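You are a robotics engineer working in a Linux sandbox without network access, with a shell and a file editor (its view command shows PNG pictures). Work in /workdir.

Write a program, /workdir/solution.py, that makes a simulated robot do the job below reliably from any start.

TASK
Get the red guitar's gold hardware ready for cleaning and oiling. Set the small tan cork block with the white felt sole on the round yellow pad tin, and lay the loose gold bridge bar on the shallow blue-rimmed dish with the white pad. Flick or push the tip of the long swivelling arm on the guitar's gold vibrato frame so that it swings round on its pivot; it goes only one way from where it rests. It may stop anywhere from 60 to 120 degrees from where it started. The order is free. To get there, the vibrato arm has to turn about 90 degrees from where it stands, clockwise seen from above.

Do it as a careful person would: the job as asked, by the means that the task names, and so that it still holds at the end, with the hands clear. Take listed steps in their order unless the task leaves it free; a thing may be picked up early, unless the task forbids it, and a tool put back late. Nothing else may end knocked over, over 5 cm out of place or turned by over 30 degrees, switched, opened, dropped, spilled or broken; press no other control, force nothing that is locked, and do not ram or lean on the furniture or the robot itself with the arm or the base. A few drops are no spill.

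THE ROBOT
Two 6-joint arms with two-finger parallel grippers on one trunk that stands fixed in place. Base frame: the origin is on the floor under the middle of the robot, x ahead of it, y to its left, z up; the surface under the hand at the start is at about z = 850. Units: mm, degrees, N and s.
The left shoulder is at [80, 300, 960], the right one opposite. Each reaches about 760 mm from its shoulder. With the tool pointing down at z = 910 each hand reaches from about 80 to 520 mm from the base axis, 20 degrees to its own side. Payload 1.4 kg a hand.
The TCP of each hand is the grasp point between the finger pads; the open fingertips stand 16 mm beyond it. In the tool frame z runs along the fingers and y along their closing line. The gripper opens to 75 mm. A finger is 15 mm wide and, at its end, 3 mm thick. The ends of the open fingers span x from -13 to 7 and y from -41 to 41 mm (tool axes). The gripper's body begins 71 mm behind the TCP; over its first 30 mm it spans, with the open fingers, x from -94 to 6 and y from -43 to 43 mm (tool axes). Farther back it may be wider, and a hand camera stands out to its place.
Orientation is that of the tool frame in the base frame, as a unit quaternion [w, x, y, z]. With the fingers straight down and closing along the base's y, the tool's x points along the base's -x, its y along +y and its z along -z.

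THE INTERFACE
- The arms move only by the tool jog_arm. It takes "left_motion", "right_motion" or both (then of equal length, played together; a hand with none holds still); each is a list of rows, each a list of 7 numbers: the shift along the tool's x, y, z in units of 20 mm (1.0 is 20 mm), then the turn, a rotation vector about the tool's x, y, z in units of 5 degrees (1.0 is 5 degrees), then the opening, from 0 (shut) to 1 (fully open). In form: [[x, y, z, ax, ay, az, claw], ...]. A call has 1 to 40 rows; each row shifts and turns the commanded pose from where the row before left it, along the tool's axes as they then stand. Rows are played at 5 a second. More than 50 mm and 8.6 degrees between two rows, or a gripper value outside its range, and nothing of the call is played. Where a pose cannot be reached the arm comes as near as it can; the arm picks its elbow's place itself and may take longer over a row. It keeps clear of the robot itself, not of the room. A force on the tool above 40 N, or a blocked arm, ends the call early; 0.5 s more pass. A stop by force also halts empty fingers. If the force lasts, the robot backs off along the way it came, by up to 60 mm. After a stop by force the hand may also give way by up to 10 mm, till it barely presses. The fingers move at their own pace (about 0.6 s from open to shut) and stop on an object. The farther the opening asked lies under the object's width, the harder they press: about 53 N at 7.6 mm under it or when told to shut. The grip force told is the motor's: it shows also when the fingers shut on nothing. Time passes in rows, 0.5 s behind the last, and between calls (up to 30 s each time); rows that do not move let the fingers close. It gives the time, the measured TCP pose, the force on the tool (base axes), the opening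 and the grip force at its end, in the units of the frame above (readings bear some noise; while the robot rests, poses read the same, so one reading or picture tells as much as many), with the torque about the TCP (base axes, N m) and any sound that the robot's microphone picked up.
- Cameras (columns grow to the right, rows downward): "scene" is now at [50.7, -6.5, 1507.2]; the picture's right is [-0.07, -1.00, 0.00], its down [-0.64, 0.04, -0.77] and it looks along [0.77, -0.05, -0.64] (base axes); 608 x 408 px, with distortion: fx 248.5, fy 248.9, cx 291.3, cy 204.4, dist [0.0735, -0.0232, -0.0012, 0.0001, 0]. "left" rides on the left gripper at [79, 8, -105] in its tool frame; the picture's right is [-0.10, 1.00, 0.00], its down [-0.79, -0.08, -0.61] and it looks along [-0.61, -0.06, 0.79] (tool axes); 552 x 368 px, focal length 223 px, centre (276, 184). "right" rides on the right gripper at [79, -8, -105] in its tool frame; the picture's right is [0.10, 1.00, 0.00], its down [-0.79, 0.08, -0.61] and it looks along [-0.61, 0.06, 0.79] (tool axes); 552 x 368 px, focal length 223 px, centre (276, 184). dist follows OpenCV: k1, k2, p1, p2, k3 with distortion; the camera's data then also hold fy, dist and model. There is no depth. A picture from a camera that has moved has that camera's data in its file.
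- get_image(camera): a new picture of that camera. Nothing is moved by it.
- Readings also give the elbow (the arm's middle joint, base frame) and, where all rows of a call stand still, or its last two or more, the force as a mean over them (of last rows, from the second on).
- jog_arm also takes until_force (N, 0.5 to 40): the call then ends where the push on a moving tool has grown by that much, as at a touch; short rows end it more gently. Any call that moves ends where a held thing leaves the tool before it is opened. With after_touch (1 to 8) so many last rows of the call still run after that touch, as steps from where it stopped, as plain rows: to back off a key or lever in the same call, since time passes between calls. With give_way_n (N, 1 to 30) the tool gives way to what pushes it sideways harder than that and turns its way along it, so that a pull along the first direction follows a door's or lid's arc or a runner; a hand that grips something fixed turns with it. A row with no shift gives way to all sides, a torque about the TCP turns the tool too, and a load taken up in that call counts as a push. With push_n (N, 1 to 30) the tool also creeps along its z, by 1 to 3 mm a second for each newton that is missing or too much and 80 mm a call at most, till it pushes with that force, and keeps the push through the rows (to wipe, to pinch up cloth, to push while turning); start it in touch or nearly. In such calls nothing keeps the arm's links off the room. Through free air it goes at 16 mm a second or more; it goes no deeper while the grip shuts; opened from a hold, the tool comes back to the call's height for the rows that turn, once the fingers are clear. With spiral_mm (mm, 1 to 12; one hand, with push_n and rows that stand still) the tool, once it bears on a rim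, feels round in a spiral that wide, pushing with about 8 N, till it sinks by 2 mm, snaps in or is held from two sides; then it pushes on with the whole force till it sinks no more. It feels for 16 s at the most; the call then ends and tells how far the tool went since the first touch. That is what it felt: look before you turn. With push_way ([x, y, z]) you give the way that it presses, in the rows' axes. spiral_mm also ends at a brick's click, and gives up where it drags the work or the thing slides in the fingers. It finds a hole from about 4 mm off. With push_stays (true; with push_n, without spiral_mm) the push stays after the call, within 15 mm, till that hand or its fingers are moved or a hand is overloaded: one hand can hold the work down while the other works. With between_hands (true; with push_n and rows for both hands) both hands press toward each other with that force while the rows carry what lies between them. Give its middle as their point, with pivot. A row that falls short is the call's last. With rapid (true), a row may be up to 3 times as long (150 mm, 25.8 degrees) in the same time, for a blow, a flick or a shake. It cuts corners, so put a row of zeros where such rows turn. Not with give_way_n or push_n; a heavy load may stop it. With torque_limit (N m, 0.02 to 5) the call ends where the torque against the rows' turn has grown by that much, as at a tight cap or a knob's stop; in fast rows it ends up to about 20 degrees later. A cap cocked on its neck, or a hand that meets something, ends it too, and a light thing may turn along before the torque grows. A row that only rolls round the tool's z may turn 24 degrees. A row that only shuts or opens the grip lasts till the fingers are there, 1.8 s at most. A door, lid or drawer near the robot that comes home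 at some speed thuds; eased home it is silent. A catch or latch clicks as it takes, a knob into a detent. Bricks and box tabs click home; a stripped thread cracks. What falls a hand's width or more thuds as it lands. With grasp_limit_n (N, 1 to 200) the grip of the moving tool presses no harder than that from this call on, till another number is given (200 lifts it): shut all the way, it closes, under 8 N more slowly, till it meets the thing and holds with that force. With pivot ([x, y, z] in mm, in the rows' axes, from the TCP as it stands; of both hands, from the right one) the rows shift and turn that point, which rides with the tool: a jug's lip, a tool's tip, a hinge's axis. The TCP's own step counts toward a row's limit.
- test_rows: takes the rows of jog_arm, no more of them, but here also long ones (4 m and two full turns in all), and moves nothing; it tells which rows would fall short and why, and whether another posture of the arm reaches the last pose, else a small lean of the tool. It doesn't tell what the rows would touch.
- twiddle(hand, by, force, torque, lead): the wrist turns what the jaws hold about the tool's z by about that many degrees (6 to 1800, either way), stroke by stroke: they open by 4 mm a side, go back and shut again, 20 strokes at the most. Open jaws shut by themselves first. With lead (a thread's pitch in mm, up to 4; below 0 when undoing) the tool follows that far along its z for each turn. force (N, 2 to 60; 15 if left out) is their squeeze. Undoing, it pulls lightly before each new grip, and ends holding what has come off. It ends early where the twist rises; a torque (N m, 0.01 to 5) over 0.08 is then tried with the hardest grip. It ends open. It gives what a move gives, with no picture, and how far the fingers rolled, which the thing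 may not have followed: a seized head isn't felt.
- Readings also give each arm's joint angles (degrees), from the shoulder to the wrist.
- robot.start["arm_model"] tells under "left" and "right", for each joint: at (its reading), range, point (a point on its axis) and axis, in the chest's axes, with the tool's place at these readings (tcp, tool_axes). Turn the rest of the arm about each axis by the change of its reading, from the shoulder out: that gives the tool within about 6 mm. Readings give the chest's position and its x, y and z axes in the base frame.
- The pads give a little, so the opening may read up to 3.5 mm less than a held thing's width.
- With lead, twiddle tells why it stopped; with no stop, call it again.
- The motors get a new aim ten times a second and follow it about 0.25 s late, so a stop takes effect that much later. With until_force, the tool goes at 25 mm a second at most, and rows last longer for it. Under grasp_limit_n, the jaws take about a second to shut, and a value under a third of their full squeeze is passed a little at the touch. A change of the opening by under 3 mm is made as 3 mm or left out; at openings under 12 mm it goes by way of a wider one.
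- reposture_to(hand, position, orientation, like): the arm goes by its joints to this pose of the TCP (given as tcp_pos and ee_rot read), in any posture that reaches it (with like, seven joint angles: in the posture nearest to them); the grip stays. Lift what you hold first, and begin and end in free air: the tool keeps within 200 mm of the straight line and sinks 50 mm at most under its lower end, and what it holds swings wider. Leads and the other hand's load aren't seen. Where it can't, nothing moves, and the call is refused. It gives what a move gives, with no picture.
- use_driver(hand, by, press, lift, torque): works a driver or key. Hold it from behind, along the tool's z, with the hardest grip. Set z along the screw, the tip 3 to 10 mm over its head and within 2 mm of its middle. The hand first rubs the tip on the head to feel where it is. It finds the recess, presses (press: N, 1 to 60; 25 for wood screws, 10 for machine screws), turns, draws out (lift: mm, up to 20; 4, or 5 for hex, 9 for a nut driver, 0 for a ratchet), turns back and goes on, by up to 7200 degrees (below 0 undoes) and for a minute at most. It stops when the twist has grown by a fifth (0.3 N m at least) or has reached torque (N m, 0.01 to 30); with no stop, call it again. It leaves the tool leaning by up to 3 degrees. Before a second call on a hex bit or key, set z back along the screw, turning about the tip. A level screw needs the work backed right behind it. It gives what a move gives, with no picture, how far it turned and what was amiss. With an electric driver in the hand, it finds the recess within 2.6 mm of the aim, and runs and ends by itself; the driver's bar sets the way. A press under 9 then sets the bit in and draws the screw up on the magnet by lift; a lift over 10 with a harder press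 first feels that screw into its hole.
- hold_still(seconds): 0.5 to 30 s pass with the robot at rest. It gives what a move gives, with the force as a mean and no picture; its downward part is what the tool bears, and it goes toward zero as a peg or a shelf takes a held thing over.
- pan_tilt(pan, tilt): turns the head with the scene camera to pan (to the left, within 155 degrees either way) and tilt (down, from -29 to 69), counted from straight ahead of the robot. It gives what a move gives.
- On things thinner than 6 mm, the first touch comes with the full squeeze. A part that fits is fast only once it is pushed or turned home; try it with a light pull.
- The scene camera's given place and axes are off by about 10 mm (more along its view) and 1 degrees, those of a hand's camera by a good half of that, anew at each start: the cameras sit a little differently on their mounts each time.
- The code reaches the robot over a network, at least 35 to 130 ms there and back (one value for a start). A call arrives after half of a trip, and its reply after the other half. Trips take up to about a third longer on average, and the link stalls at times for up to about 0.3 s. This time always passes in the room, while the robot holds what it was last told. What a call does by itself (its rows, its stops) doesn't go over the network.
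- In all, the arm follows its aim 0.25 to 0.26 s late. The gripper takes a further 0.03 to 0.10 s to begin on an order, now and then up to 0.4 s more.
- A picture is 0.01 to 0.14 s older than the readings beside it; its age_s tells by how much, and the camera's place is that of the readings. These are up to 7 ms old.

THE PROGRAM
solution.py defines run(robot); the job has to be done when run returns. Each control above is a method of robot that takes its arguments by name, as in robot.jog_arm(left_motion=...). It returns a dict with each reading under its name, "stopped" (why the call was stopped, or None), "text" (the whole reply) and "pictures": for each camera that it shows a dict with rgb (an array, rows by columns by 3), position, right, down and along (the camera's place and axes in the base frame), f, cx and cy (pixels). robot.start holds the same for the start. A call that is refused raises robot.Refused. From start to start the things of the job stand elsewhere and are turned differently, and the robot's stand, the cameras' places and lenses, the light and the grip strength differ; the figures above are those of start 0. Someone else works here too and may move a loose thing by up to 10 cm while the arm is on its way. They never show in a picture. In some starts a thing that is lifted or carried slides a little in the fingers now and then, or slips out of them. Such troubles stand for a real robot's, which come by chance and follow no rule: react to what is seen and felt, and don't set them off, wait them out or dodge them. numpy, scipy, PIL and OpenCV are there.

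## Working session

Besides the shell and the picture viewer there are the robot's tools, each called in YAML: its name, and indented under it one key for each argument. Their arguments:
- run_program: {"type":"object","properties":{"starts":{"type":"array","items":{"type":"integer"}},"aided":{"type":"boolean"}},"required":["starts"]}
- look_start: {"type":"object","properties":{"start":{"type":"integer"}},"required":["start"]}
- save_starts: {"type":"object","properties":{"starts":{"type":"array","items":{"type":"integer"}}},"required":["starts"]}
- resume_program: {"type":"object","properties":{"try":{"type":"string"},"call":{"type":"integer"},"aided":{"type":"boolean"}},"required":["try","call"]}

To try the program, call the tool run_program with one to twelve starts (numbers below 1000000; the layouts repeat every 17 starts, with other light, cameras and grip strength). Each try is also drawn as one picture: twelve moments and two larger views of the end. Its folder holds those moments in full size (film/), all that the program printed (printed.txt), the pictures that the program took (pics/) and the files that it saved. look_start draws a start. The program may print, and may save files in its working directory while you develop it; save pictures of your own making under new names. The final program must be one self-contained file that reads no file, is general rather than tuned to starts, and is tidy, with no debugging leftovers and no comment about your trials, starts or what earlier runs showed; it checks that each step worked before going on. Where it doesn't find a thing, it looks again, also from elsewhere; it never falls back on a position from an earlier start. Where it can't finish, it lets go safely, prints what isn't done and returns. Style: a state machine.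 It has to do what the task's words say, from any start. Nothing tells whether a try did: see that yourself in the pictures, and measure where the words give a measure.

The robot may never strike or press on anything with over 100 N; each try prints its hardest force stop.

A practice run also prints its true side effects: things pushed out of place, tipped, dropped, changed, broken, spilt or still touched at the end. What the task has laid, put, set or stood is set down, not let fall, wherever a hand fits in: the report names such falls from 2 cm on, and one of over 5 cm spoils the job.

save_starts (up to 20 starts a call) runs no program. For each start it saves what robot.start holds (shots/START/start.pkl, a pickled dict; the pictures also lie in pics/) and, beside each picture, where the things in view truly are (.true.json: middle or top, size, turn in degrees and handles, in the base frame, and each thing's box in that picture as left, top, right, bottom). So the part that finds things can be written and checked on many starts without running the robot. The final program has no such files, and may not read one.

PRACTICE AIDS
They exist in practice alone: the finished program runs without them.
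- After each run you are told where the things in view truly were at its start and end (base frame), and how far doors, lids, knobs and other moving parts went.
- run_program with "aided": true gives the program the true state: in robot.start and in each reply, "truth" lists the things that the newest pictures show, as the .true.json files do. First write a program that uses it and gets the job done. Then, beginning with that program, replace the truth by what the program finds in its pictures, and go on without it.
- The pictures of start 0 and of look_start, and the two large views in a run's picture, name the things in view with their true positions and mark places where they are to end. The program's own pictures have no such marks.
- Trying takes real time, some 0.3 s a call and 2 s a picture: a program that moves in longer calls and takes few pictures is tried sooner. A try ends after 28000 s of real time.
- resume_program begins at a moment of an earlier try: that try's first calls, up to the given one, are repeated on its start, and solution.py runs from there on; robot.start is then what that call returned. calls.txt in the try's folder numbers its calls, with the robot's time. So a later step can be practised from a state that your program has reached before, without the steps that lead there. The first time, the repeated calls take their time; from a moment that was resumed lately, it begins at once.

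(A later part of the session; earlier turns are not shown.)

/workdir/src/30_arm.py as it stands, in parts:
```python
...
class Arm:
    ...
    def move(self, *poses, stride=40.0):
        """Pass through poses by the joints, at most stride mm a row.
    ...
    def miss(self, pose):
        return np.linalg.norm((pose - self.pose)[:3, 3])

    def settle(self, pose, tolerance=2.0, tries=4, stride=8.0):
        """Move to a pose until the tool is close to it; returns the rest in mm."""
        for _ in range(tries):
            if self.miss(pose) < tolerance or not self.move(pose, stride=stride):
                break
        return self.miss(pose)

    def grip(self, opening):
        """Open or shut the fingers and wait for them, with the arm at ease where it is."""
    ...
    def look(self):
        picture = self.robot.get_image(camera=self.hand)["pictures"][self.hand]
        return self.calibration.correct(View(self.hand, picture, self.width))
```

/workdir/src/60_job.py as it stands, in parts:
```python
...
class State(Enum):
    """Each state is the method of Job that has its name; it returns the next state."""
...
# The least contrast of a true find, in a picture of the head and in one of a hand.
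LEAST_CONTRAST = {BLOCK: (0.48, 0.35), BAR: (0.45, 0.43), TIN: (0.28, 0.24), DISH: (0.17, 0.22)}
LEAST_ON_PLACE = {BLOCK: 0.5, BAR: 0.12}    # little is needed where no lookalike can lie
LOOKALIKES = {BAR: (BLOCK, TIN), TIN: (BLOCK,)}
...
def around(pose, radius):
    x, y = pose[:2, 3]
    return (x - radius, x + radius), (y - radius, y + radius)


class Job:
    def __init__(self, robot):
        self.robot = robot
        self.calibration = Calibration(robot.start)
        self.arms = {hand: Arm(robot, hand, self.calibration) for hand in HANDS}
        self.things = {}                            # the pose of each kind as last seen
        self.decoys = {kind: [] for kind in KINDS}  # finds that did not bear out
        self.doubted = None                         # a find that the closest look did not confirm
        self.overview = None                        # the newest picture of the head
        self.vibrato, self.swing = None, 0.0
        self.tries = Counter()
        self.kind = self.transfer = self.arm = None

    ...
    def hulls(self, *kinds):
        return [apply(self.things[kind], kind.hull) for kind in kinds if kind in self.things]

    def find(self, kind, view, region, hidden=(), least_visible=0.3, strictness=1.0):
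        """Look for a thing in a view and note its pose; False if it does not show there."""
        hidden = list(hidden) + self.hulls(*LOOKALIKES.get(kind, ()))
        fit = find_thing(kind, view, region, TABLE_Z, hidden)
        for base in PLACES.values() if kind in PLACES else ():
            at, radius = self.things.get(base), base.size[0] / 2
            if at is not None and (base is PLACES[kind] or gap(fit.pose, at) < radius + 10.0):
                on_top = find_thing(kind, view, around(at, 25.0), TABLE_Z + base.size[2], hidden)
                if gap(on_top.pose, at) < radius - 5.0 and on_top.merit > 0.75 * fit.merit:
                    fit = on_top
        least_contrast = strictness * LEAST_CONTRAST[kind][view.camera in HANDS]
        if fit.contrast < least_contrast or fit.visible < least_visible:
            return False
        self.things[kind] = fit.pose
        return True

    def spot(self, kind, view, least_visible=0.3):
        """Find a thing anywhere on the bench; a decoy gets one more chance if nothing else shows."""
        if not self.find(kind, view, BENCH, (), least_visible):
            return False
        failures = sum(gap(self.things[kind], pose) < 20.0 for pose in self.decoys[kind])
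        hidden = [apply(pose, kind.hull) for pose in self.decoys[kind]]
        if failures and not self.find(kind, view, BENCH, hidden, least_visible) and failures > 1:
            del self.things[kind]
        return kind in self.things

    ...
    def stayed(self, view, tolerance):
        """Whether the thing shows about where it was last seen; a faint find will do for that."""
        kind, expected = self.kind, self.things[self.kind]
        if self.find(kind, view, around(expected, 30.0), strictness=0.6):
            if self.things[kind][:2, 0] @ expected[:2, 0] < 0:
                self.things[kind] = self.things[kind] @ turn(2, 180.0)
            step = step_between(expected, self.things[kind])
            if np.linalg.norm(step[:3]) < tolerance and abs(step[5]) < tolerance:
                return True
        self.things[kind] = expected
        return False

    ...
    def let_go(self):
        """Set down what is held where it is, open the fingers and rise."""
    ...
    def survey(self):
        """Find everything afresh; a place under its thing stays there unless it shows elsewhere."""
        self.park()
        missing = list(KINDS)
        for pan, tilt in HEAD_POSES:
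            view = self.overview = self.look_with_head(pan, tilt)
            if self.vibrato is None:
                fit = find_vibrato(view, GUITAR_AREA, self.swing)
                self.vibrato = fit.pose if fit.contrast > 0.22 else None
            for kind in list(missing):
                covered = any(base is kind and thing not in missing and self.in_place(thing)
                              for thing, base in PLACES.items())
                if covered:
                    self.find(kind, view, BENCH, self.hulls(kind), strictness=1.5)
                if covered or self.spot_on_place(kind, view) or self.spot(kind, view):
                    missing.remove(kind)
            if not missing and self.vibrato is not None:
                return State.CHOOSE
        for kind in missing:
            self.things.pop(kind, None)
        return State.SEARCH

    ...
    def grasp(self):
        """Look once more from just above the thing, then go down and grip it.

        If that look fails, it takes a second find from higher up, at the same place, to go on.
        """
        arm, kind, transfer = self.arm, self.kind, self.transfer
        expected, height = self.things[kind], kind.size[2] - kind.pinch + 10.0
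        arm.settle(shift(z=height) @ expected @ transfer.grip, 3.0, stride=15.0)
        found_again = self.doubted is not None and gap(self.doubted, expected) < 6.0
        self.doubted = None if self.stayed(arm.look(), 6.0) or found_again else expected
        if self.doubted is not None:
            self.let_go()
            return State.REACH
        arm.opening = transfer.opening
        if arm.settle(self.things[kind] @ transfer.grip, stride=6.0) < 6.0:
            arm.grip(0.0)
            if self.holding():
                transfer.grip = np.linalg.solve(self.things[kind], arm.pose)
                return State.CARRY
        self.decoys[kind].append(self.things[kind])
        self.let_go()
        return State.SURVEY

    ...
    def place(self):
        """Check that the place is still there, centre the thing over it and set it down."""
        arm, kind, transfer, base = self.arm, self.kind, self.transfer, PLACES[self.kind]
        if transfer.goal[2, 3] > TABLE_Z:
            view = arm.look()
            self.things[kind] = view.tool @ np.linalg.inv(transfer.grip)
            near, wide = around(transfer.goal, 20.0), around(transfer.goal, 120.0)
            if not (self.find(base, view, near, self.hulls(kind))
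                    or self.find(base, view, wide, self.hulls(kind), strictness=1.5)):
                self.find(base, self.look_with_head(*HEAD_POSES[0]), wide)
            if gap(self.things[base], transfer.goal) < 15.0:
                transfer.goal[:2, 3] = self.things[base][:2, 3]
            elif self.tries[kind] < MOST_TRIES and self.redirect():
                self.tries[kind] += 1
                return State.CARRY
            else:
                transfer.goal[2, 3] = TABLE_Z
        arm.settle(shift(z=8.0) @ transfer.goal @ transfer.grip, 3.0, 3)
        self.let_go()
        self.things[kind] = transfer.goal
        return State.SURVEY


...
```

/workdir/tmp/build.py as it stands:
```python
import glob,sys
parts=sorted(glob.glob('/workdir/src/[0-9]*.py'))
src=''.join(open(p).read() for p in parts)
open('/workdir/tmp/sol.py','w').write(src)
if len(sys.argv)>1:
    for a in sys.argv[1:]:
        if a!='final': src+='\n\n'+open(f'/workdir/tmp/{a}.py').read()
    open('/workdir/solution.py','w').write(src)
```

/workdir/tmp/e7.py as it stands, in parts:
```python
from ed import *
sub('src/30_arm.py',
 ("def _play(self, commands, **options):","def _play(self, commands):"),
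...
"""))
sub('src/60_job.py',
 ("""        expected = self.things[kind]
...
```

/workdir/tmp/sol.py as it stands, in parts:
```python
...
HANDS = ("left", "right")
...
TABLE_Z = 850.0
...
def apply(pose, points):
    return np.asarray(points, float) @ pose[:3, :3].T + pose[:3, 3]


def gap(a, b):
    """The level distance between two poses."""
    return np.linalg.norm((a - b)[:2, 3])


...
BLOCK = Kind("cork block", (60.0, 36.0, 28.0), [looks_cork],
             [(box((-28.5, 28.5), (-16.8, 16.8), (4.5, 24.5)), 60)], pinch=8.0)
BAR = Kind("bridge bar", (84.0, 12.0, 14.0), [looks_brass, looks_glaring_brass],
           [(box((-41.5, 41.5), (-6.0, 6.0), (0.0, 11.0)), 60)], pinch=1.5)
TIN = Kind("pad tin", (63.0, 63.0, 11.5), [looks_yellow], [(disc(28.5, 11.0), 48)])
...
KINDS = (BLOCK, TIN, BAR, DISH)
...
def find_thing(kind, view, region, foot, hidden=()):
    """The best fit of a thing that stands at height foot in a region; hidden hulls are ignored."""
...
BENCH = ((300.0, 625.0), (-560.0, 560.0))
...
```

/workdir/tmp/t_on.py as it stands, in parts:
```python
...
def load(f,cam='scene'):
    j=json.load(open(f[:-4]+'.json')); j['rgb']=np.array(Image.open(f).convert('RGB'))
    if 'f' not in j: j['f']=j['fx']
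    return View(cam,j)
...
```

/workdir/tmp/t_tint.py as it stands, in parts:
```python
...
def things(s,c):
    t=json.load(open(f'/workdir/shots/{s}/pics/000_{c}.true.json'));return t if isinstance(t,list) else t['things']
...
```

run_program:
  starts: [95776,113698,1035,1032]
  aided: true

```text
start 95776: the program ran to its end; ended at 372 s after 222 calls; force stops 0; side effects: none; picture: runs/031_start95776/film.png
truly, at the start (base frame, mm): felt polishing block middle [540.0, 106.0, 864.0], turned 92.0 degrees; oil pad tin middle [458.0, -89.0, 856.0], turned -154.0 degrees; gold guitar bridge middle [432.0, 303.0, 857.0], turned -131.0 degrees; alcohol pad dish middle [445.0, 413.0, 856.0], turned 144.0 degrees; vibrato arm middle [813.0, 179.0, 942.0], turned to 0.0 degrees (shut 0.0, open 130.0); guitar pick middle [448.0, -250.0, 851.0], turned -90.0 degrees; gold control knob middle [400.0, 130.0, 857.0], turned -90.0 degrees; gold control knob middle [598.0, 372.0, 857.0], turned -90.0 degrees; soldering block middle [620.0, -285.0, 859.0], turned -90.0 degrees; guitar pick middle [596.0, -121.0, 851.0], turned 40.0 degrees; brass wool tip cleaner middle [650.0, -470.0, 863.0], turned -90.0 degrees; guitar pick middle [692.0, -179.0, 853.0], turned 110.0 degrees; soldering iron middle [719.0, -370.0, 898.0], turned 180.0 degrees; tone link middle [747.0, 348.0, 905.0]; iron stand middle [745.0, -370.0, 878.0], turned -90.0 degrees; copper earth claw middle [595.0, -605.0, 854.0], turned -65.0 degrees
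truly, at the end (base frame, mm): felt polishing block middle [451.0, -87.0, 875.0], turned 105.0 degrees; oil pad tin middle [458.0, -89.0, 856.0], turned -154.0 degrees; gold guitar bridge middle [442.0, 413.0, 868.0], turned -89.0 degrees; alcohol pad dish middle [445.0, 413.0, 856.0], turned 144.0 degrees; vibrato arm middle [824.0, 246.0, 942.0], turned to 85.0 degrees (shut 0.0, open 130.0); guitar pick middle [448.0, -250.0, 851.0], turned -90.0 degrees; gold control knob middle [597.0, 405.0, 857.0], turned -82.0 degrees; gold control knob middle [595.0, 370.0, 857.0], turned -89.0 degrees; gold control knob middle [400.0, 130.0, 857.0], turned -90.0 degrees; gold control knob middle [635.0, 480.0, 857.0], turned -90.0 degrees; soldering block middle [620.0, -285.0, 859.0], turned -90.0 degrees; brass wool tip cleaner middle [650.0, -470.0, 863.0], turned -90.0 degrees; copper earth claw middle [595.0, -605.0, 854.0], turned -65.0 degrees; felt oil dauber middle [610.0, 630.0, 877.0], turned -55.0 degrees; copper earth claw middle [655.0, -600.0, 854.0], turned 70.0 degrees; copper earth claw middle [625.0, -660.0, 854.0], turned -140.0 degrees
truly, parts that move: vibrato arm turns from 0 (shut) to 130 (open) degrees: 0 at the start, 0 to 85 on the way, 85 at the end; vibrato rocker turns from -2 (shut) to 12 (open) degrees: -0 at the start, -0.6 to 0.3 on the way, 0.2 at the end; bridge volume pot shaft turns from 0 (shut) to 300 (open) degrees: 260 at the start, 260 to 260 on the way, 260 at the end; bridge tone pot shaft turns from 0 (shut) to 300 (open) degrees: 205 at the start, 205 to 205 on the way, 205 at the end; neck tone pot shaft turns from 0 (shut) to 300 (open) degrees: 95 at the start, 95 to 95 on the way, 95 at the end; neck volume pot shaft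 turns from 0 (shut) to 300 (open) degrees: 150 at the start, 150 to 150 on the way, 150 at the end
CaSuChAiPuGaSuChReReReGrSuChReGrCaPlSuChReGrReGrSuChReSuChReGrReGrReSuChReGrCaPlSuChFi t 371.9 swing 86

start 113698: the program ran to its end; ended at 208 s after 152 calls; force stops 0; side effects: none; picture: runs/031_start113698/film.png
truly, at the start (base frame, mm): felt polishing block middle [454.0, -133.0, 864.0], turned 45.0 degrees; oil pad tin middle [531.0, -282.0, 856.0], turned 25.0 degrees; gold guitar bridge middle [463.0, -35.0, 857.0], turned -37.0 degrees; alcohol pad dish middle [453.0, 232.0, 856.0], turned -94.0 degrees; vibrato arm middle [813.0, -21.0, 942.0], turned to 0.0 degrees (shut 0.0, open 130.0); guitar pick middle [448.0, -450.0, 851.0], turned -90.0 degrees; guitar pick middle [596.0, -321.0, 851.0], turned 40.0 degrees; gold control knob middle [400.0, -70.0, 857.0], turned -90.0 degrees; gold control knob middle [598.0, 172.0, 857.0], turned -90.0 degrees; gold control knob middle [635.0, 280.0, 857.0], turned -90.0 degrees; gold control knob middle [620.0, 210.0, 857.0], turned -90.0 degrees; soldering block middle [620.0, -485.0, 859.0], turned -90.0 degrees; guitar pick middle [692.0, -379.0, 853.0], turned 110.0 degrees; tone link middle [747.0, 148.0, 905.0]; neck tone pot middle [762.0, 177.0, 914.0], turned -118.0 degrees; meter key middle [742.0, 508.0, 875.0], slid to -0.0 (shut 0.0, open 2.0)
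truly, at the end (base frame, mm): felt polishing block middle [527.0, -281.0, 875.0], turned 15.0 degrees; oil pad tin middle [531.0, -282.0, 856.0], turned 25.0 degrees; gold guitar bridge middle [454.0, 230.0, 868.0], turned -16.0 degrees; alcohol pad dish middle [452.0, 228.0, 856.0], turned -94.0 degrees; vibrato arm middle [821.0, 43.0, 942.0], turned to 79.5 degrees (shut 0.0, open 130.0); guitar pick middle [448.0, -450.0, 851.0], turned -90.0 degrees; felt oil dauber middle [610.0, 430.0, 877.0], turned -55.0 degrees; guitar pick middle [596.0, -321.0, 851.0], turned 40.0 degrees; soldering block middle [620.0, -485.0, 859.0], turned -90.0 degrees; gold control knob middle [635.0, 280.0, 857.0], turned -90.0 degrees; gold control knob middle [400.0, -70.0, 857.0], turned -90.0 degrees; gold control knob middle [620.0, 210.0, 857.0], turned -90.0 degrees; guitar pick middle [692.0, -379.0, 853.0], turned 110.0 degrees; gold control knob middle [598.0, 172.0, 857.0], turned -90.0 degrees; brass wool tip cleaner middle [650.0, -670.0, 863.0], turned -90.0 degrees; guitar pick middle [750.0, -397.0, 853.0], turned -15.0 degrees
truly, parts that move: vibrato arm turns from 0 (shut) to 130 (open) degrees: 0 at the start, 0 to 79.5 on the way, 79.5 at the end; meter key slides from 0 (shut) to 2 (open) mm: -0 at the start, -0 to -0 on the way, -0 at the end; neck tone pot shaft turns from 0 (shut) to 300 (open) degrees: 95 at the start, 95 to 95 on the way, 95 at the end; bridge tone pot shaft turns from 0 (shut) to 300 (open) degrees: 205 at the start, 205 to 205 on the way, 205 at the end; vibrato rocker turns from -2 (shut) to 12 (open) degrees: -0 at the start, -0.1 to 0.7 on the way, 0.2 at the end; bridge volume pot shaft turns from 0 (shut) to 300 (open) degrees: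 260 at the start, 260 to 260 on the way, 260 at the end
CaSuChAiPuGaSuChAiPuGaSuChReGrCaPlSuChReGrCaPlSuChFi t 208.4 swing 82

start 1035: the program ran to its end; ended at 191 s after 148 calls; force stops 0; side effects: none; picture: runs/031_start1035/film.png
truly, at the start (base frame, mm): felt polishing block middle [540.0, 106.0, 864.0], turned 92.0 degrees; oil pad tin middle [458.0, -89.0, 856.0], turned -154.0 degrees; gold guitar bridge middle [432.0, 303.0, 857.0], turned -131.0 degrees; alcohol pad dish middle [445.0, 413.0, 856.0], turned 144.0 degrees; vibrato arm middle [813.0, 179.0, 942.0], turned to 0.0 degrees (shut 0.0, open 130.0); guitar pick middle [448.0, -250.0, 851.0], turned -90.0 degrees; gold control knob middle [400.0, 130.0, 857.0], turned -90.0 degrees; soldering block middle [620.0, -285.0, 859.0], turned -90.0 degrees; guitar pick middle [596.0, -121.0, 851.0], turned 40.0 degrees; guitar pick middle [692.0, -179.0, 853.0], turned 110.0 degrees; soldering iron middle [719.0, -370.0, 898.0], turned 180.0 degrees; tone link middle [747.0, 348.0, 905.0]; iron stand middle [745.0, -370.0, 878.0], turned -90.0 degrees; copper earth claw middle [595.0, -605.0, 854.0], turned -65.0 degrees; guitar pick middle [750.0, -197.0, 853.0], turned -15.0 degrees; neck tone pot middle [762.0, 377.0, 914.0], turned -118.0 degrees
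truly, at the end (base frame, mm): felt polishing block middle [453.0, -86.0, 875.0], turned 103.0 degrees; oil pad tin middle [458.0, -89.0, 856.0], turned -154.0 degrees; gold guitar bridge middle [440.0, 410.0, 868.0], turned -120.0 degrees; alcohol pad dish middle [446.0, 412.0, 856.0], turned 144.0 degrees; vibrato arm middle [823.0, 245.0, 942.0], turned to 83.3 degrees (shut 0.0, open 130.0); guitar pick middle [448.0, -250.0, 851.0], turned -90.0 degrees; gold control knob middle [598.0, 372.0, 857.0], turned -90.0 degrees; gold control knob middle [620.0, 410.0, 857.0], turned -90.0 degrees; gold control knob middle [400.0, 130.0, 857.0], turned -90.0 degrees; gold control knob middle [635.0, 480.0, 857.0], turned -90.0 degrees; soldering block middle [620.0, -285.0, 859.0], turned -90.0 degrees; brass wool tip cleaner middle [650.0, -470.0, 863.0], turned -90.0 degrees; copper earth claw middle [595.0, -605.0, 854.0], turned -65.0 degrees; felt oil dauber middle [610.0, 630.0, 877.0], turned -55.0 degrees; copper earth claw middle [655.0, -600.0, 854.0], turned 70.0 degrees; copper earth claw middle [625.0, -660.0, 854.0], turned -140.0 degrees
truly, parts that move: vibrato arm turns from 0 (shut) to 130 (open) degrees: 0 at the start, 0 to 83.3 on the way, 83.3 at the end; vibrato rocker turns from -2 (shut) to 12 (open) degrees: -0 at the start, -0.2 to 0.4 on the way, 0.2 at the end; bridge volume pot shaft turns from 0 (shut) to 300 (open) degrees: 260 at the start, 260 to 260 on the way, 260 at the end; bridge tone pot shaft turns from 0 (shut) to 300 (open) degrees: 205 at the start, 205 to 205 on the way, 205 at the end; neck tone pot shaft turns from 0 (shut) to 300 (open) degrees: 95 at the start, 95 to 95 on the way, 95 at the end
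CaSuChAiPuGaSuChReGrCaPlSuChReGrCaPlSuChFi t 191.0 swing 85

start 1032: the program ran to its end; ended at 208 s after 144 calls; force stops 0; side effects: none; picture: runs/031_start1032/film.png
truly, at the start (base frame, mm): felt polishing block middle [462.0, -35.0, 864.0], turned 125.0 degrees; oil pad tin middle [533.0, -170.0, 856.0], turned -67.0 degrees; gold guitar bridge middle [467.0, 133.0, 857.0], turned -130.0 degrees; alcohol pad dish middle [443.0, 284.0, 856.0], turned -59.0 degrees; vibrato arm middle [813.0, 79.0, 942.0], turned to 0.0 degrees (shut 0.0, open 130.0); guitar pick middle [448.0, -350.0, 851.0], turned -90.0 degrees; gold control knob middle [598.0, 272.0, 857.0], turned -90.0 degrees; guitar pick middle [596.0, -221.0, 851.0], turned 40.0 degrees; gold control knob middle [620.0, 310.0, 857.0], turned -90.0 degrees; soldering block middle [620.0, -385.0, 859.0], turned -90.0 degrees; gold control knob middle [635.0, 380.0, 857.0], turned -90.0 degrees; gold control knob middle [400.0, 30.0, 857.0], turned -90.0 degrees; guitar pick middle [692.0, -279.0, 853.0], turned 110.0 degrees; felt oil dauber middle [610.0, 530.0, 877.0], turned -55.0 degrees; tone link middle [747.0, 248.0, 905.0]; guitar pick middle [750.0, -297.0, 853.0], turned -15.0 degrees
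truly, at the end (base frame, mm): felt polishing block middle [526.0, -171.0, 875.0], turned 104.0 degrees; oil pad tin middle [533.0, -170.0, 856.0], turned -67.0 degrees; gold guitar bridge middle [441.0, 287.0, 868.0], turned -105.0 degrees; alcohol pad dish middle [443.0, 284.0, 856.0], turned -59.0 degrees; vibrato arm middle [822.0, 144.0, 942.0], turned to 81.9 degrees (shut 0.0, open 130.0); guitar pick middle [448.0, -350.0, 851.0], turned -90.0 degrees; felt oil dauber middle [610.0, 530.0, 877.0], turned -55.0 degrees; soldering block middle [620.0, -385.0, 859.0], turned -90.0 degrees; gold control knob middle [598.0, 272.0, 857.0], turned -90.0 degrees; gold control knob middle [635.0, 380.0, 857.0], turned -90.0 degrees; gold control knob middle [620.0, 310.0, 857.0], turned -90.0 degrees; guitar pick middle [596.0, -221.0, 851.0], turned 40.0 degrees; brass wool tip cleaner middle [650.0, -570.0, 863.0], turned -90.0 degrees; guitar pick middle [692.0, -279.0, 853.0], turned 110.0 degrees; gold control knob middle [400.0, 30.0, 857.0], turned -90.0 degrees; soldering iron middle [719.0, -470.0, 898.0], turned 180.0 degrees
truly, parts that move: vibrato arm turns from 0 (shut) to 130 (open) degrees: 0 at the start, 0 to 81.9 on the way, 81.9 at the end; bridge tone pot shaft turns from 0 (shut) to 300 (open) degrees: 205 at the start, 205 to 205 on the way, 205 at the end; bridge volume pot shaft turns from 0 (shut) to 300 (open) degrees: 260 at the start, 260 to 260 on the way, 260 at the end; vibrato rocker turns from -2 (shut) to 12 (open) degrees: -0 at the start, -0.3 to 0.5 on the way, 0.2 at the end
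CaSuChAiPuGaSuChReGrCaPlCaPlSuChReGrCaPlSuChFi t 207.8 swing 82
```

```bash
cd /workdir; awk '/^GAUGE/{c++} c>=1' runs/031_start95776/log.txt | grep -v "^   mv\|settle" | cut -c1-110 | head -150
```

```text
GAUGE call 98 t 135.8 cpu 18
  view 18 left
  view 19 left
  measure 86 c 0.28
  vib [855.4 210.4 941. ] -112 swing 86.0 [85.0]
SURVEY call 102 t 138.0 cpu 18
  view 20 scene
  find cork block [539.  106.9 850. ] 91 c 0.93 v 1.00
  find cork block [447.4 -99.1 861.5] 12 c 0.10 v 1.00
  find pad tin [457.1 -88.6 850. ] 0 c 0.92 v 1.00
  find bridge bar [430.7 305.5 850. ] 50 c 0.88 v 1.00
  find bridge bar [418.4 426.6 861.5] 114 c 0.01 v 1.00
  find dish [443.  415.8 850. ] 0 c 0.44 v 1.00
CHOOSE call 105 t 143.2 cpu 20
REACH call 105 t 143.2 cpu 20
  plan bridge bar ('left', 12.0, 'tilt 0', '[443.  415.8 861.5] 60')
  view 21 left
  find bridge bar [471.9 278.8 850. ] 61 c 0.84 v 0.88
  find bridge bar [418.  390.8 861.5] 0 c 0.00 v 0.60
  find bridge bar [471.9 278.8 850. ] 61 c 0.84 v 0.88
  find bridge bar [418.  390.8 861.5] 0 c 0.00 v 0.60
REACH call 107 t 146.0 cpu 20
  plan bridge bar ('left', 12.0, 'tilt 0', '[443.  415.8 861.5] 75')
  view 22 left
  find bridge bar [494.6 263.2 850. ] 69 c 0.87 v 1.00
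  find bridge bar [474.5 476.2 861.5] 19 c 0.00 v 0.12
  find bridge bar [494.6 263.2 850. ] 69 c 0.87 v 1.00
  find bridge bar [474.5 476.2 861.5] 19 c 0.00 v 0.12
REACH call 109 t 148.2 cpu 21
  plan bridge bar ('left', 12.0, 'tilt 0', '[443.  415.8 861.5] 90')
  view 23 left
  find bridge bar [494.9 264.8 850. ] 69 c 0.76 v 1.00
  find bridge bar [418.  390.8 861.5] 0 c 0.00 v 0.62
GRASP call 111 t 154.4 cpu 21
  view 24 left
  find bridge bar [495.4 268.1 850. ] 69 c 0.79 v 1.00
  find bridge bar [418.  390.8 861.5] 0 c 0.00 v 0.30
  grip 75.0 -> 75.0 0.1 [483.3 269.1 933.6]
SURVEY call 119 t 163.6 cpu 22
  view 25 scene
  find cork block [539.  107.1 850. ] 91 c 0.92 v 1.00
  find cork block [ 443.9 -100.8  861.5] 171 c 0.09 v 1.00
  find pad tin [457.1 -88.8 850. ] 0 c 0.93 v 1.00
  find bridge bar [432.  441.2 861.5] 114 c 0.04 v 1.00
  find bridge bar [492.7 264.4 850. ] 69 c 0.92 v 1.00
  find bridge bar [432.  441.2 861.5] 114 c 0.04 v 1.00
  find bridge bar [607.8 392.6 850. ] 56 c 0.57 v 1.00
  find bridge bar [432.  441.2 861.5] 114 c 0.04 v 1.00
  find dish [443.  415.8 850. ] 0 c 0.44 v 1.00
CHOOSE call 122 t 168.9 cpu 24
REACH call 122 t 168.9 cpu 24
  plan cork block ('left', 36.0, 'tilt 40', '[457.1 -88.8 861.5] 105')
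  view 26 left
  find cork block [540.9 105.4 850. ] 92 c 0.78 v 1.00
  find cork block [465.4 -64.5 861.5] 58 c 0.18 v 0.63
GRASP call 124 t 175.2 cpu 24
  view 27 left
  find cork block [543.1 106.2 850. ] 92 c 0.78 v 1.00
  find cork block [474.5 -64.4 861.5] 74 c 0.17 v 0.63
  grip 0.0 -> 35.0 52.9 [539.6 110.8 874.3]
CARRY call 134 t 185.9 cpu 24
PLACE call 137 t 192.9 cpu 24
  view 28 left
  find pad tin [458.4 -88.4 850. ] 0 c 0.59 v 0.67
  grip 56.0 -> 56.0 0.0 [450.5 -81.8 885.6]
  grip 75.0 -> 75.0 0.0 [446.8 -78.7 942.8]
SURVEY call 145 t 201.6 cpu 24
  view 29 scene
  find cork block [450.4 -86.1 861.5] 103 c 0.77 v 1.00
  find pad tin [597.2 386.6 850. ] 0 c 0.08 v 1.00
  find bridge bar [421.4 438.3 861.5] 111 c 0.01 v 1.00
  find bridge bar [492.7 264.4 850. ] 68 c 0.92 v 1.00
  find bridge bar [421.4 438.3 861.5] 111 c 0.01 v 1.00
  find bridge bar [608.5 393.6 850. ] 56 c 0.57 v 1.00
  find bridge bar [421.4 438.3 861.5] 111 c 0.01 v 1.00
  find dish [443.  415.8 850. ] 0 c 0.44 v 1.00
CHOOSE call 148 t 206.3 cpu 26
REACH call 148 t 206.3 cpu 26
  plan bridge bar ('left', 12.0, 'tilt 40', '[443.  415.8 861.5] 60')
  view 30 left
  find bridge bar [624.5 437.6 850. ] 80 c 0.37 v 1.00
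  find bridge bar [418.  390.8 861.5] 0 c 0.00 v 0.00
  find bridge bar [624.5 437.6 850. ] 80 c 0.37 v 1.00
  find bridge bar [418.  390.8 861.5] 0 c 0.00 v 0.00
  view 31 left
  find bridge bar [617.3 396.8 850. ] 55 c 0.29 v 1.00
  find bridge bar [418.  390.8 861.5] 0 c 0.00 v 0.00
GRASP call 153 t 217.1 cpu 27
  view 32 left
  find bridge bar [624.5 443.8 850. ] 77 c 0.37 v 1.00
  find bridge bar [418.  390.8 861.5] 0 c 0.00 v 0.00
  grip 75.0 -> 75.0 0.0 [612.8 392.7 928.8]
REACH call 158 t 227.4 cpu 28
  plan bridge bar ('left', 12.0, 'tilt 40', '[443.  415.8 861.5] 60')
  view 33 left
  find bridge bar [617.9 398.5 850. ] 63 c 0.32 v 1.00
  find bridge bar [418.  390.8 861.5] 0 c 0.00 v 0.00
GRASP call 160 t 232.9 cpu 28
  view 34 left
  find bridge bar [605.  393.6 850. ] 68 c 0.34 v 1.00
  find bridge bar [418.  390.8 861.5] 0 c 0.00 v 0.00
  grip 0.0 -> 0.0 40.9 [613.1 394.6 865.3]
  grip 32.0 -> 31.9 0.1 [612.  394.1 866.2]
  grip 75.0 -> 74.8 0.0 [607.2 393.6 930.2]
SURVEY call 174 t 272.6 cpu 29
  view 35 scene
  find cork block [449.8 -86.1 861.5] 104 c 0.78 v 1.00
  find pad tin [411.4 130.2 850. ] 0 c 0.06 v 1.00
  find bridge bar [402.6 437.8 861.5] 74 c 0.03 v 1.00
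  find bridge bar [492.7 264.4 850. ] 69 c 0.92 v 1.00
  find bridge bar [402.6 437.8 861.5] 74 c 0.03 v 1.00
  find bridge bar [ 632.1 -229.4  850. ] 80 c 0.49 v 1.00
  find bridge bar [402.6 437.8 861.5] 74 c 0.03 v 1.00
  find dish [443.  415.8 850. ] 0 c 0.44 v 1.00
CHOOSE call 177 t 277.6 cpu 30
REACH call 177 t 277.6 cpu 30
  plan bridge bar None
SURVEY call 177 t 277.6 cpu 31
  view 36 scene
  find cork block [449.8 -86.5 861.5] 104 c 0.77 v 1.00
  find pad tin [411.6 131.1 850. ] 0 c 0.06 v 1.00
  find bridge bar [404.6 423.5 861.5] 89 c 0.03 v 1.00
  find bridge bar [492.7 264.4 850. ] 69 c 0.92 v 1.00
  find bridge bar [404.6 423.5 861.5] 89 c 0.03 v 1.00
  find bridge bar [621.7 452.3 850. ] 70 c 0.49 v 0.75
  find bridge bar [404.6 423.5 861.5] 89 c 0.03 v 1.00
  find dish [443.  415.8 850. ] 0 c 0.44 v 1.00
CHOOSE call 179 t 280.8 cpu 32
REACH call 179 t 280.8 cpu 32
  plan bridge bar ('left', 12.0, 'tilt 40', '[443.  415.8 861.5] 75')
  view 37 left
  find bridge bar [632.4 446.3 850. ] 80 c 0.32 v 1.00
  find bridge bar [418.  390.8 861.5] 0 c 0.00 v 0.00
  find bridge bar [632.4 446.3 850. ] 80 c 0.32 v 1.00
  find bridge bar [418.  390.8 861.5] 0 c 0.00 v 0.00
  view 38 left
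  find bridge bar [631.1 444.  850. ] 88 c 0.28 v 1.00
  find bridge bar [418.  390.8 861.5] 0 c 0.00 v 0.00
  find bridge bar [631.1 444.  850. ] 88 c 0.28 v 1.00
  find bridge bar [418.  390.8 861.5] 0 c 0.00 v 0.00
  view 39 left
  find bridge bar [622.4 448.6 850. ] 74 c 0.30 v 1.00
  find bridge bar [418.  390.8 861.5] 0 c 0.00 v 0.00
GRASP call 186 t 301.6 cpu 34
  view 40 left
  find bridge bar [647.4 503.6 850. ] 66 c 0.40 v 1.00
  find bridge bar [418.  390.8 861.5] 0 c 0.00 v 0.00
  grip 75.0 -> 74.8 0.0 [615.7 443.3 940.6]
REACH call 190 t 311.6 cpu 35
  plan bridge bar ('left', 12.0, 'tilt 40', '[443.  415.8 861.5] 75')
```

```bash
cd /workdir; awk '/^GRASP/{c++} c==1' runs/031_start95776/log.txt | cut -c1-150 | head -14; cat > tmp/t_head.py <<'EOF'
import glob,json,pickle
from multiprocessing import Pool
from t_on import *
def one(d):
    fs=sorted(glob.glob(d+'/pics/*_scene.png'))
    if len(fs)<3: return None
    v=load(fs[2]); r=[]
    blk=find_thing(BLOCK,v,BENCH,TABLE_Z); hb=[apply(blk.pose,BLOCK.hull)]
    tin=find_thing(TIN,v,BENCH,TABLE_Z,hb); ht=[apply(tin.pose,TIN.hull)]
    bar=find_thing(BAR,v,BENCH,TABLE_Z,hb+ht)
    bar2=find_thing(BAR,v,BENCH,TABLE_Z,hb+ht+[apply(bar.pose,BAR.hull)])
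    blk2=find_thing(BLOCK,v,BENCH,TABLE_Z,hb)
    return int(d.split('start')[1]),bar.contrast,bar2.contrast,blk.contrast,blk2.contrast
if __name__=='__main__':
    ds={}
    for d in sorted(glob.glob('../runs/01[2-9]_*')+glob.glob('../runs/02[0-4]_*')): ds[d.split('start')[1]]=d
    with Pool(4) as p: R=np.array([r for r in p.map(one,list(ds.values())) if r])
    np.set_printoptions(precision=2,suppress=True,linewidth=200)
    for i,n in ((1,'bar true'),(2,'bar false'),(3,'block true'),(4,'block false')): print(n,np.sort(R[:,i]))
    print(R[R[:,1]<0.72])
EOF
cd tmp; python3 t_head.py
```

```text
GRASP call 111 t 154.4 cpu 21
   mv 112 l [493.2 264.2 891.2] err [-1.3  0.3  1.2] rot [-0.1  0.  -0.1] e 63/58 F [-0.6  0.   1.4] w 75.0
  settle [-1.3  0.3  1.2]
  view 24 left
  find bridge bar [495.4 268.1 850. ] 69 c 0.79 v 1.00
  find bridge bar [418.  390.8 861.5] 0 c 0.00 v 0.30
   mv 114 l [492.9 267.7 865.6] err [-2.1  0.5 -1.9] rot [ 0.4 -0.1 -0.1] e 67/61 F [ 1.1 -1.   3.2] w 32.5
   mv 115 l [493.9 267.7 865.5] err [-1.1  0.5 -2. ] rot [ 0.3 -0.2  0. ] e 67/61 F [-2.4 -0.3  1.5] w 32.5
   mv 116 l [496.9 266.7 866.6] err [ 1.8 -0.5 -0.9] rot [-0.2 -0.   0.1] e 66/60 F [0.6 0.  0.2] w 32.5
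   mv 117 l [488.4 267.6 866.5] err [-6.6  0.4 -1. ] rot [ 0.9  0.1 -0. ] e 68/62 F [-5.3  1.6 -1.2] w 32.5
  settle [-6.6  0.4 -1. ]
   mv 118 l [484.  268.7 935.1] err [-4.4  1.1 -2.4] rot [ 1.1 -0.5 -0.1] e 60/55 F [ 3.7 -0.7 -1. ] w 32.5
  grip 75.0 -> 75.0 0.1 [483.3 269.1 933.6]
SURVEY call 119 t 163.6 cpu 22
bar true [0.71 0.74 0.77 0.78 0.79 0.8  0.8  0.81 0.81 0.82 0.82 0.82 0.83 0.83 0.83 0.83 0.83 0.84 0.84 0.84 0.84 0.84 0.85 0.85 0.85 0.86 0.86 0.87 0.87 0.87 0.87 0.88 0.88 0.88 0.88 0.88 0.88 0.88 0.89
 0.89 0.89 0.89 0.89 0.9  0.9  0.91 0.91 0.91 0.91 0.91 0.92 0.92 0.92 0.92 0.95]
bar false [0.3  0.31 0.48 0.48 0.49 0.5  0.5  0.5  0.51 0.51 0.51 0.52 0.53 0.53 0.53 0.53 0.54 0.54 0.54 0.55 0.55 0.55 0.55 0.56 0.56 0.56 0.56 0.56 0.56 0.56 0.57 0.58 0.58 0.59 0.59 0.59 0.59 0.59 0.59
 0.59 0.6  0.6  0.6  0.6  0.61 0.61 0.61 0.62 0.62 0.63 0.63 0.63 0.63 0.64 0.65]
block true [0.74 0.86 0.86 0.87 0.87 0.87 0.87 0.87 0.88 0.88 0.88 0.88 0.89 0.89 0.9  0.9  0.9  0.9  0.9  0.9  0.9  0.9  0.9  0.91 0.91 0.91 0.91 0.91 0.91 0.91 0.91 0.91 0.92 0.92 0.92 0.92 0.92 0.92 0.92
 0.92 0.92 0.92 0.92 0.93 0.93 0.93 0.93 0.94 0.94 0.94 0.94 0.94 0.94 0.94 0.95]
block false [0.2  0.23 0.24 0.24 0.24 0.25 0.25 0.25 0.26 0.26 0.27 0.27 0.27 0.27 0.27 0.28 0.29 0.29 0.29 0.29 0.3  0.3  0.31 0.31 0.32 0.32 0.32 0.32 0.33 0.33 0.34 0.35 0.35 0.35 0.36 0.36 0.36 0.36 0.36
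 0.37 0.37 0.38 0.39 0.4  0.41 0.41 0.41 0.42 0.43 0.43 0.43 0.44 0.44 0.44 0.44]
[[50318.       0.71     0.63     0.92     0.4 ]]
```

```bash
cd /workdir; cat > tmp/ed.py <<'EOF'
def edit(p,*pairs):
    p='/workdir/'+p; s=open(p).read()
    for old,new in pairs:
        assert s.count(old)==1,old
        s=s.replace(old,new)
    open(p,'w').write(s)
EOF
cd tmp; python3 - <<'EOF'
from ed import edit
edit('src/30_arm.py',('''        """Move to a pose until the tool is close to it; returns the rest in mm."""
        for _ in range(tries):
            if self.miss(pose) < tolerance or not self.move(pose, stride=stride):
''','''        """Move to a pose until the tool is close to it; returns the rest in mm.

        The tolerance eases with each try, since small corrections tend to overshoot.
        """
        for attempt in range(tries):
            if self.miss(pose) < tolerance + 0.4 * attempt or not self.move(pose, stride=stride):
'''))
edit('src/60_job.py',
('BAR: (0.45, 0.43)','BAR: (0.45, 0.48)'),
('''LEAST_ON_PLACE =''','''FAINT, CLEAR = 0.55, 1.5                    # contrasts, in shares of the least one
LEAST_ON_PLACE ='''),
('''        self.decoys = {kind: [] for kind in KINDS}  # finds that did not bear out
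''','''        self.clear_finds = {}                       # its pose as last seen beyond doubt
        self.decoys = {kind: [] for kind in KINDS}  # finds that did not bear out
'''),
('''        least_contrast = strictness * LEAST_CONTRAST[kind][view.camera in HANDS]
        if fit.contrast < least_contrast or fit.visible < least_visible:
            return False
        self.things[kind] = fit.pose
        return True
''','''        clearness = fit.contrast / LEAST_CONTRAST[kind][view.camera in HANDS]
        if clearness < strictness or fit.visible < least_visible:
            return False
        self.things[kind] = fit.pose
        if clearness > CLEAR and fit.visible > 0.7:
            self.clear_finds[kind] = fit.pose
        return True

    def sure_of(self, kind):
        """Whether a thing was seen beyond doubt about where it is thought to be."""
        return kind in self.clear_finds and gap(self.clear_finds[kind], self.things[kind]) < 15.0
'''),
('''        """Find a thing anywhere on the bench; a decoy gets one more chance if nothing else shows."""
''','''        """Find a thing anywhere on the bench, passing over decoys.

        A clear find counts as a decoy only after several failures, and any decoy gets one
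        more chance if nothing else shows.
        """
'''),
('''        hidden = [apply(pose, kind.hull) for pose in self.decoys[kind]]
        if failures and not self.find(''','''        failures -= 3 * self.sure_of(kind)
        hidden = [apply(pose, kind.hull) for pose in self.decoys[kind]]
        if failures > 0 and not self.find('''),
('''        """Whether the thing shows about where it was last seen; a faint find will do for that."""
        kind, expected = self.kind, self.things[self.kind]
        if self.find(kind, view, around(expected, 30.0), strictness=0.6):
''','''        """Whether the thing shows about where it was seen; after a clear find a faint one will do."""
        kind, expected = self.kind, self.things[self.kind]
        strictness = FAINT if self.sure_of(kind) else 1.0
        if self.find(kind, view, around(expected, 30.0), strictness=strictness):
'''),
('''        If that look fails, it takes a second find from higher up, at the same place, to go on.
''','''        If that look fails, a clear find has to be confirmed anew from higher up to go on.
'''),
('''        found_again = self.doubted is not None and gap(self.doubted, expected) < 6.0
        self.doubted = None if self.stayed(arm.look(), 6.0) or found_again else expected
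        if self.doubted is not None:
            self.let_go()
            return State.REACH
        arm.opening = transfer.opening
        if arm.settle(self.things[kind] @ transfer.grip, stride=6.0) < 6.0:
''','''        confirmed = self.doubted is not None and gap(self.doubted, expected) < 6.0
        if not (self.stayed(arm.look(), 6.0) or (confirmed and self.sure_of(kind))):
            self.doubted = expected
            self.let_go()
            return State.REACH
        self.doubted, arm.opening = None, transfer.opening
        if arm.settle(self.things[kind] @ transfer.grip, tries=6, stride=6.0) < 6.0:
'''),
('''self.hulls(kind), strictness=1.5)
''','''self.hulls(kind), strictness=CLEAR)
'''),
('''self.hulls(kind), strictness=1.5)):''','''self.hulls(kind), strictness=CLEAR)):'''),
)
EOF
python3 build.py hook; grep -n "settle(" ../src/*.py; awk '/^REACH/{c++} c>=1' ../runs/031_start113698/log.txt | cut -c1-150 | head -48
```

```text
../src/30_arm.py:98:    def settle(self, pose, tolerance=2.0, tries=4, stride=8.0):
../src/60_job.py:199:            arm.settle(shift(z=ground - 1.5 - foot) @ arm.pose, 2.5, tries=2, stride=5.0)
../src/60_job.py:324:        if arm.settle(beside @ shift(9.0), 2.0, tries=7) < 6.0:
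../src/60_job.py:327:                if stretch > max(0.9, first_stretch + 0.1) or arm.settle(pose, 3.0, 3, 4.0) > 12.0:
../src/60_job.py:375:        arm.settle(shift(z=height) @ expected @ transfer.grip, 3.0, stride=15.0)
../src/60_job.py:382:        if arm.settle(self.things[kind] @ transfer.grip, tries=6, stride=6.0) < 6.0:
../src/60_job.py:400:        if arm.settle(path[0], 4.0, 2, stride=12.0) < 12.0 and self.holding():
../src/60_job.py:423:        arm.settle(shift(z=8.0) @ transfer.goal @ transfer.grip, 3.0, 3)
REACH call 110 t 156.6 cpu 25
  plan bridge bar ('left', 12.0, 'tilt 25', '[450.7 231.8 861.5] 165')
   mv 111 l [460.1 -32.4 925.9] err [ 1.  -1.4  1.9] rot [ 0.1 -0.1 -0.2] e 42/43 F [-6.9  6.  -2.4] w 75.2
  view 26 left
  find bridge bar [463.6 -32.2 850. ] 144 c 0.60 v 1.00
  find bridge bar [425.7 206.8 861.5] 0 c 0.00 v 0.00
GRASP call 112 t 161.2 cpu 25
   mv 113 l [461.7 -31.8 891.5] err [ 0.7 -1.5  0.1] rot [-0.  -0.3 -0.2] e 50/50 F [ 0.7 -0.8  1.1] w 75.2
  settle [ 0.7 -1.5  0.1]
  view 27 left
  find bridge bar [463.7 -30.7 850. ] 143 c 0.54 v 1.00
  find bridge bar [425.7 206.8 861.5] 0 c 0.00 v 0.00
   mv 115 l [462.2 -27.8 867.6] err [ 1.1  1.  -1.4] rot [-0.2  0.1 -0.1] e 54/54 F [ 0.6 -1.7  0.4] w 32.4
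   mv 116 l [460.3 -30.7 868.1] err [-0.8 -1.9 -0.9] rot [ 0.2 -0.1  0.1] e 54/55 F [ 2.3 -2.9 -1.6] w 32.4
   mv 117 l [461.4 -28.4 867.9] err [ 0.3  0.4 -1.1] rot [0.1 0.2 0.1] e 54/54 F [ 3.7 -2.5 -2.1] w 32.4
  settle [ 0.3  0.4 -1.1]
  grip 0.0 -> 10.8 56.6 [460.9 -28.7 867.5]
CARRY call 118 t 167.8 cpu 26
   mv 119 l [459.2 -27.  891.4] err [-1.7  1.7 -6.1] rot [0.  1.1 0.1] e 49/49 F [ 3.5 -2.5 -1.9] w 10.8
   mv 120 l [459.4 -28.8 895.4] err [-1.5 -0.1 -2.1] rot [-0.1  0.5 -0.2] e 48/49 F [ 2.  -1.7 -1.2] w 10.8
  settle [-1.5 -0.1 -2.1]
   mv 121 l [447.3 233.2 898.9] err [-0.   0.6  1.4] rot [-0.2 -0.7  0.2] e 93/94 F [ 7.5 -2.4  0.3] w 10.8
PLACE call 121 t 173.1 cpu 26
  view 28 left
  find dish [453.6 235.5 850. ] 0 c 0.38 v 0.86
   mv 123 l [449.  236.8 884.7] err [-1.3  0.4 -2.3] rot [ 0.1  0.5 -0.1] e 93/94 F [ 0.4 -1.1  1.2] w 10.8
  settle [-1.3  0.4 -2.3]
   mv 124 l [450.5 236.6 878.9] err [ 1.5 -0.2  1.4] rot [ 0.  -0.5  0.4] e 94/95 F [-0.2 -0.7  3.7] w 10.8
  settle [ 1.5 -0.2  1.4]
  grip 32.0 -> 32.0 0.1 [450.7 236.3 879.1]
   mv 126 l [449.8 236.  936. ] err [-0.9 -0.3 -1.5] rot [ 0.2  0.5 -0.1] e 85/86 F [-1.9 -0.1 -3.8] w 32.0
  grip 75.0 -> 75.2 0.1 [450.1 235.7 935.9]
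SURVEY call 127 t 179.2 cpu 26
   mv 128 l [328.2 420.3 987.8] err [-1.8  0.3 -2.2] rot [ 0.   0.1 -0.1] e 83/84 F [ 0.5  0.1 -1. ] w 75.2
  view 29 scene
  find cork block [ 454.4 -130.8  850. ] 45 c 0.93 v 1.00
  find cork block [ 518.3 -281.9  861.5] 9 c 0.08 v 1.00
  find pad tin [ 529.4 -278.4  850. ] 0 c 0.91 v 1.00
  find bridge bar [452.6 230.  861.5] 166 c 0.82 v 1.00
  find dish [445.1 221.8 850. ] 0 c 0.51 v 0.07
CHOOSE call 130 t 182.0 cpu 27
REACH call 130 t 182.0 cpu 27
  plan cork block ('right', 36.0, 'tilt 15', '[ 529.4 -278.4  861.5] 15')
   mv 131 r [ 452.4 -127.7  930.8] err [-1.6  3.5  0.5] rot [ 0.1 -0.3 -0.5] e 62/60 F [-9.5 -3.9 -2.5] w 75.2
  view 30 right
  find cork block [ 451.5 -132.1  850. ] 46 c 0.71 v 1.00
  find cork block [ 536.2 -276.7  861.5] 144 c 0.10 v 0.23
GRASP call 132 t 185.3 cpu 27
```

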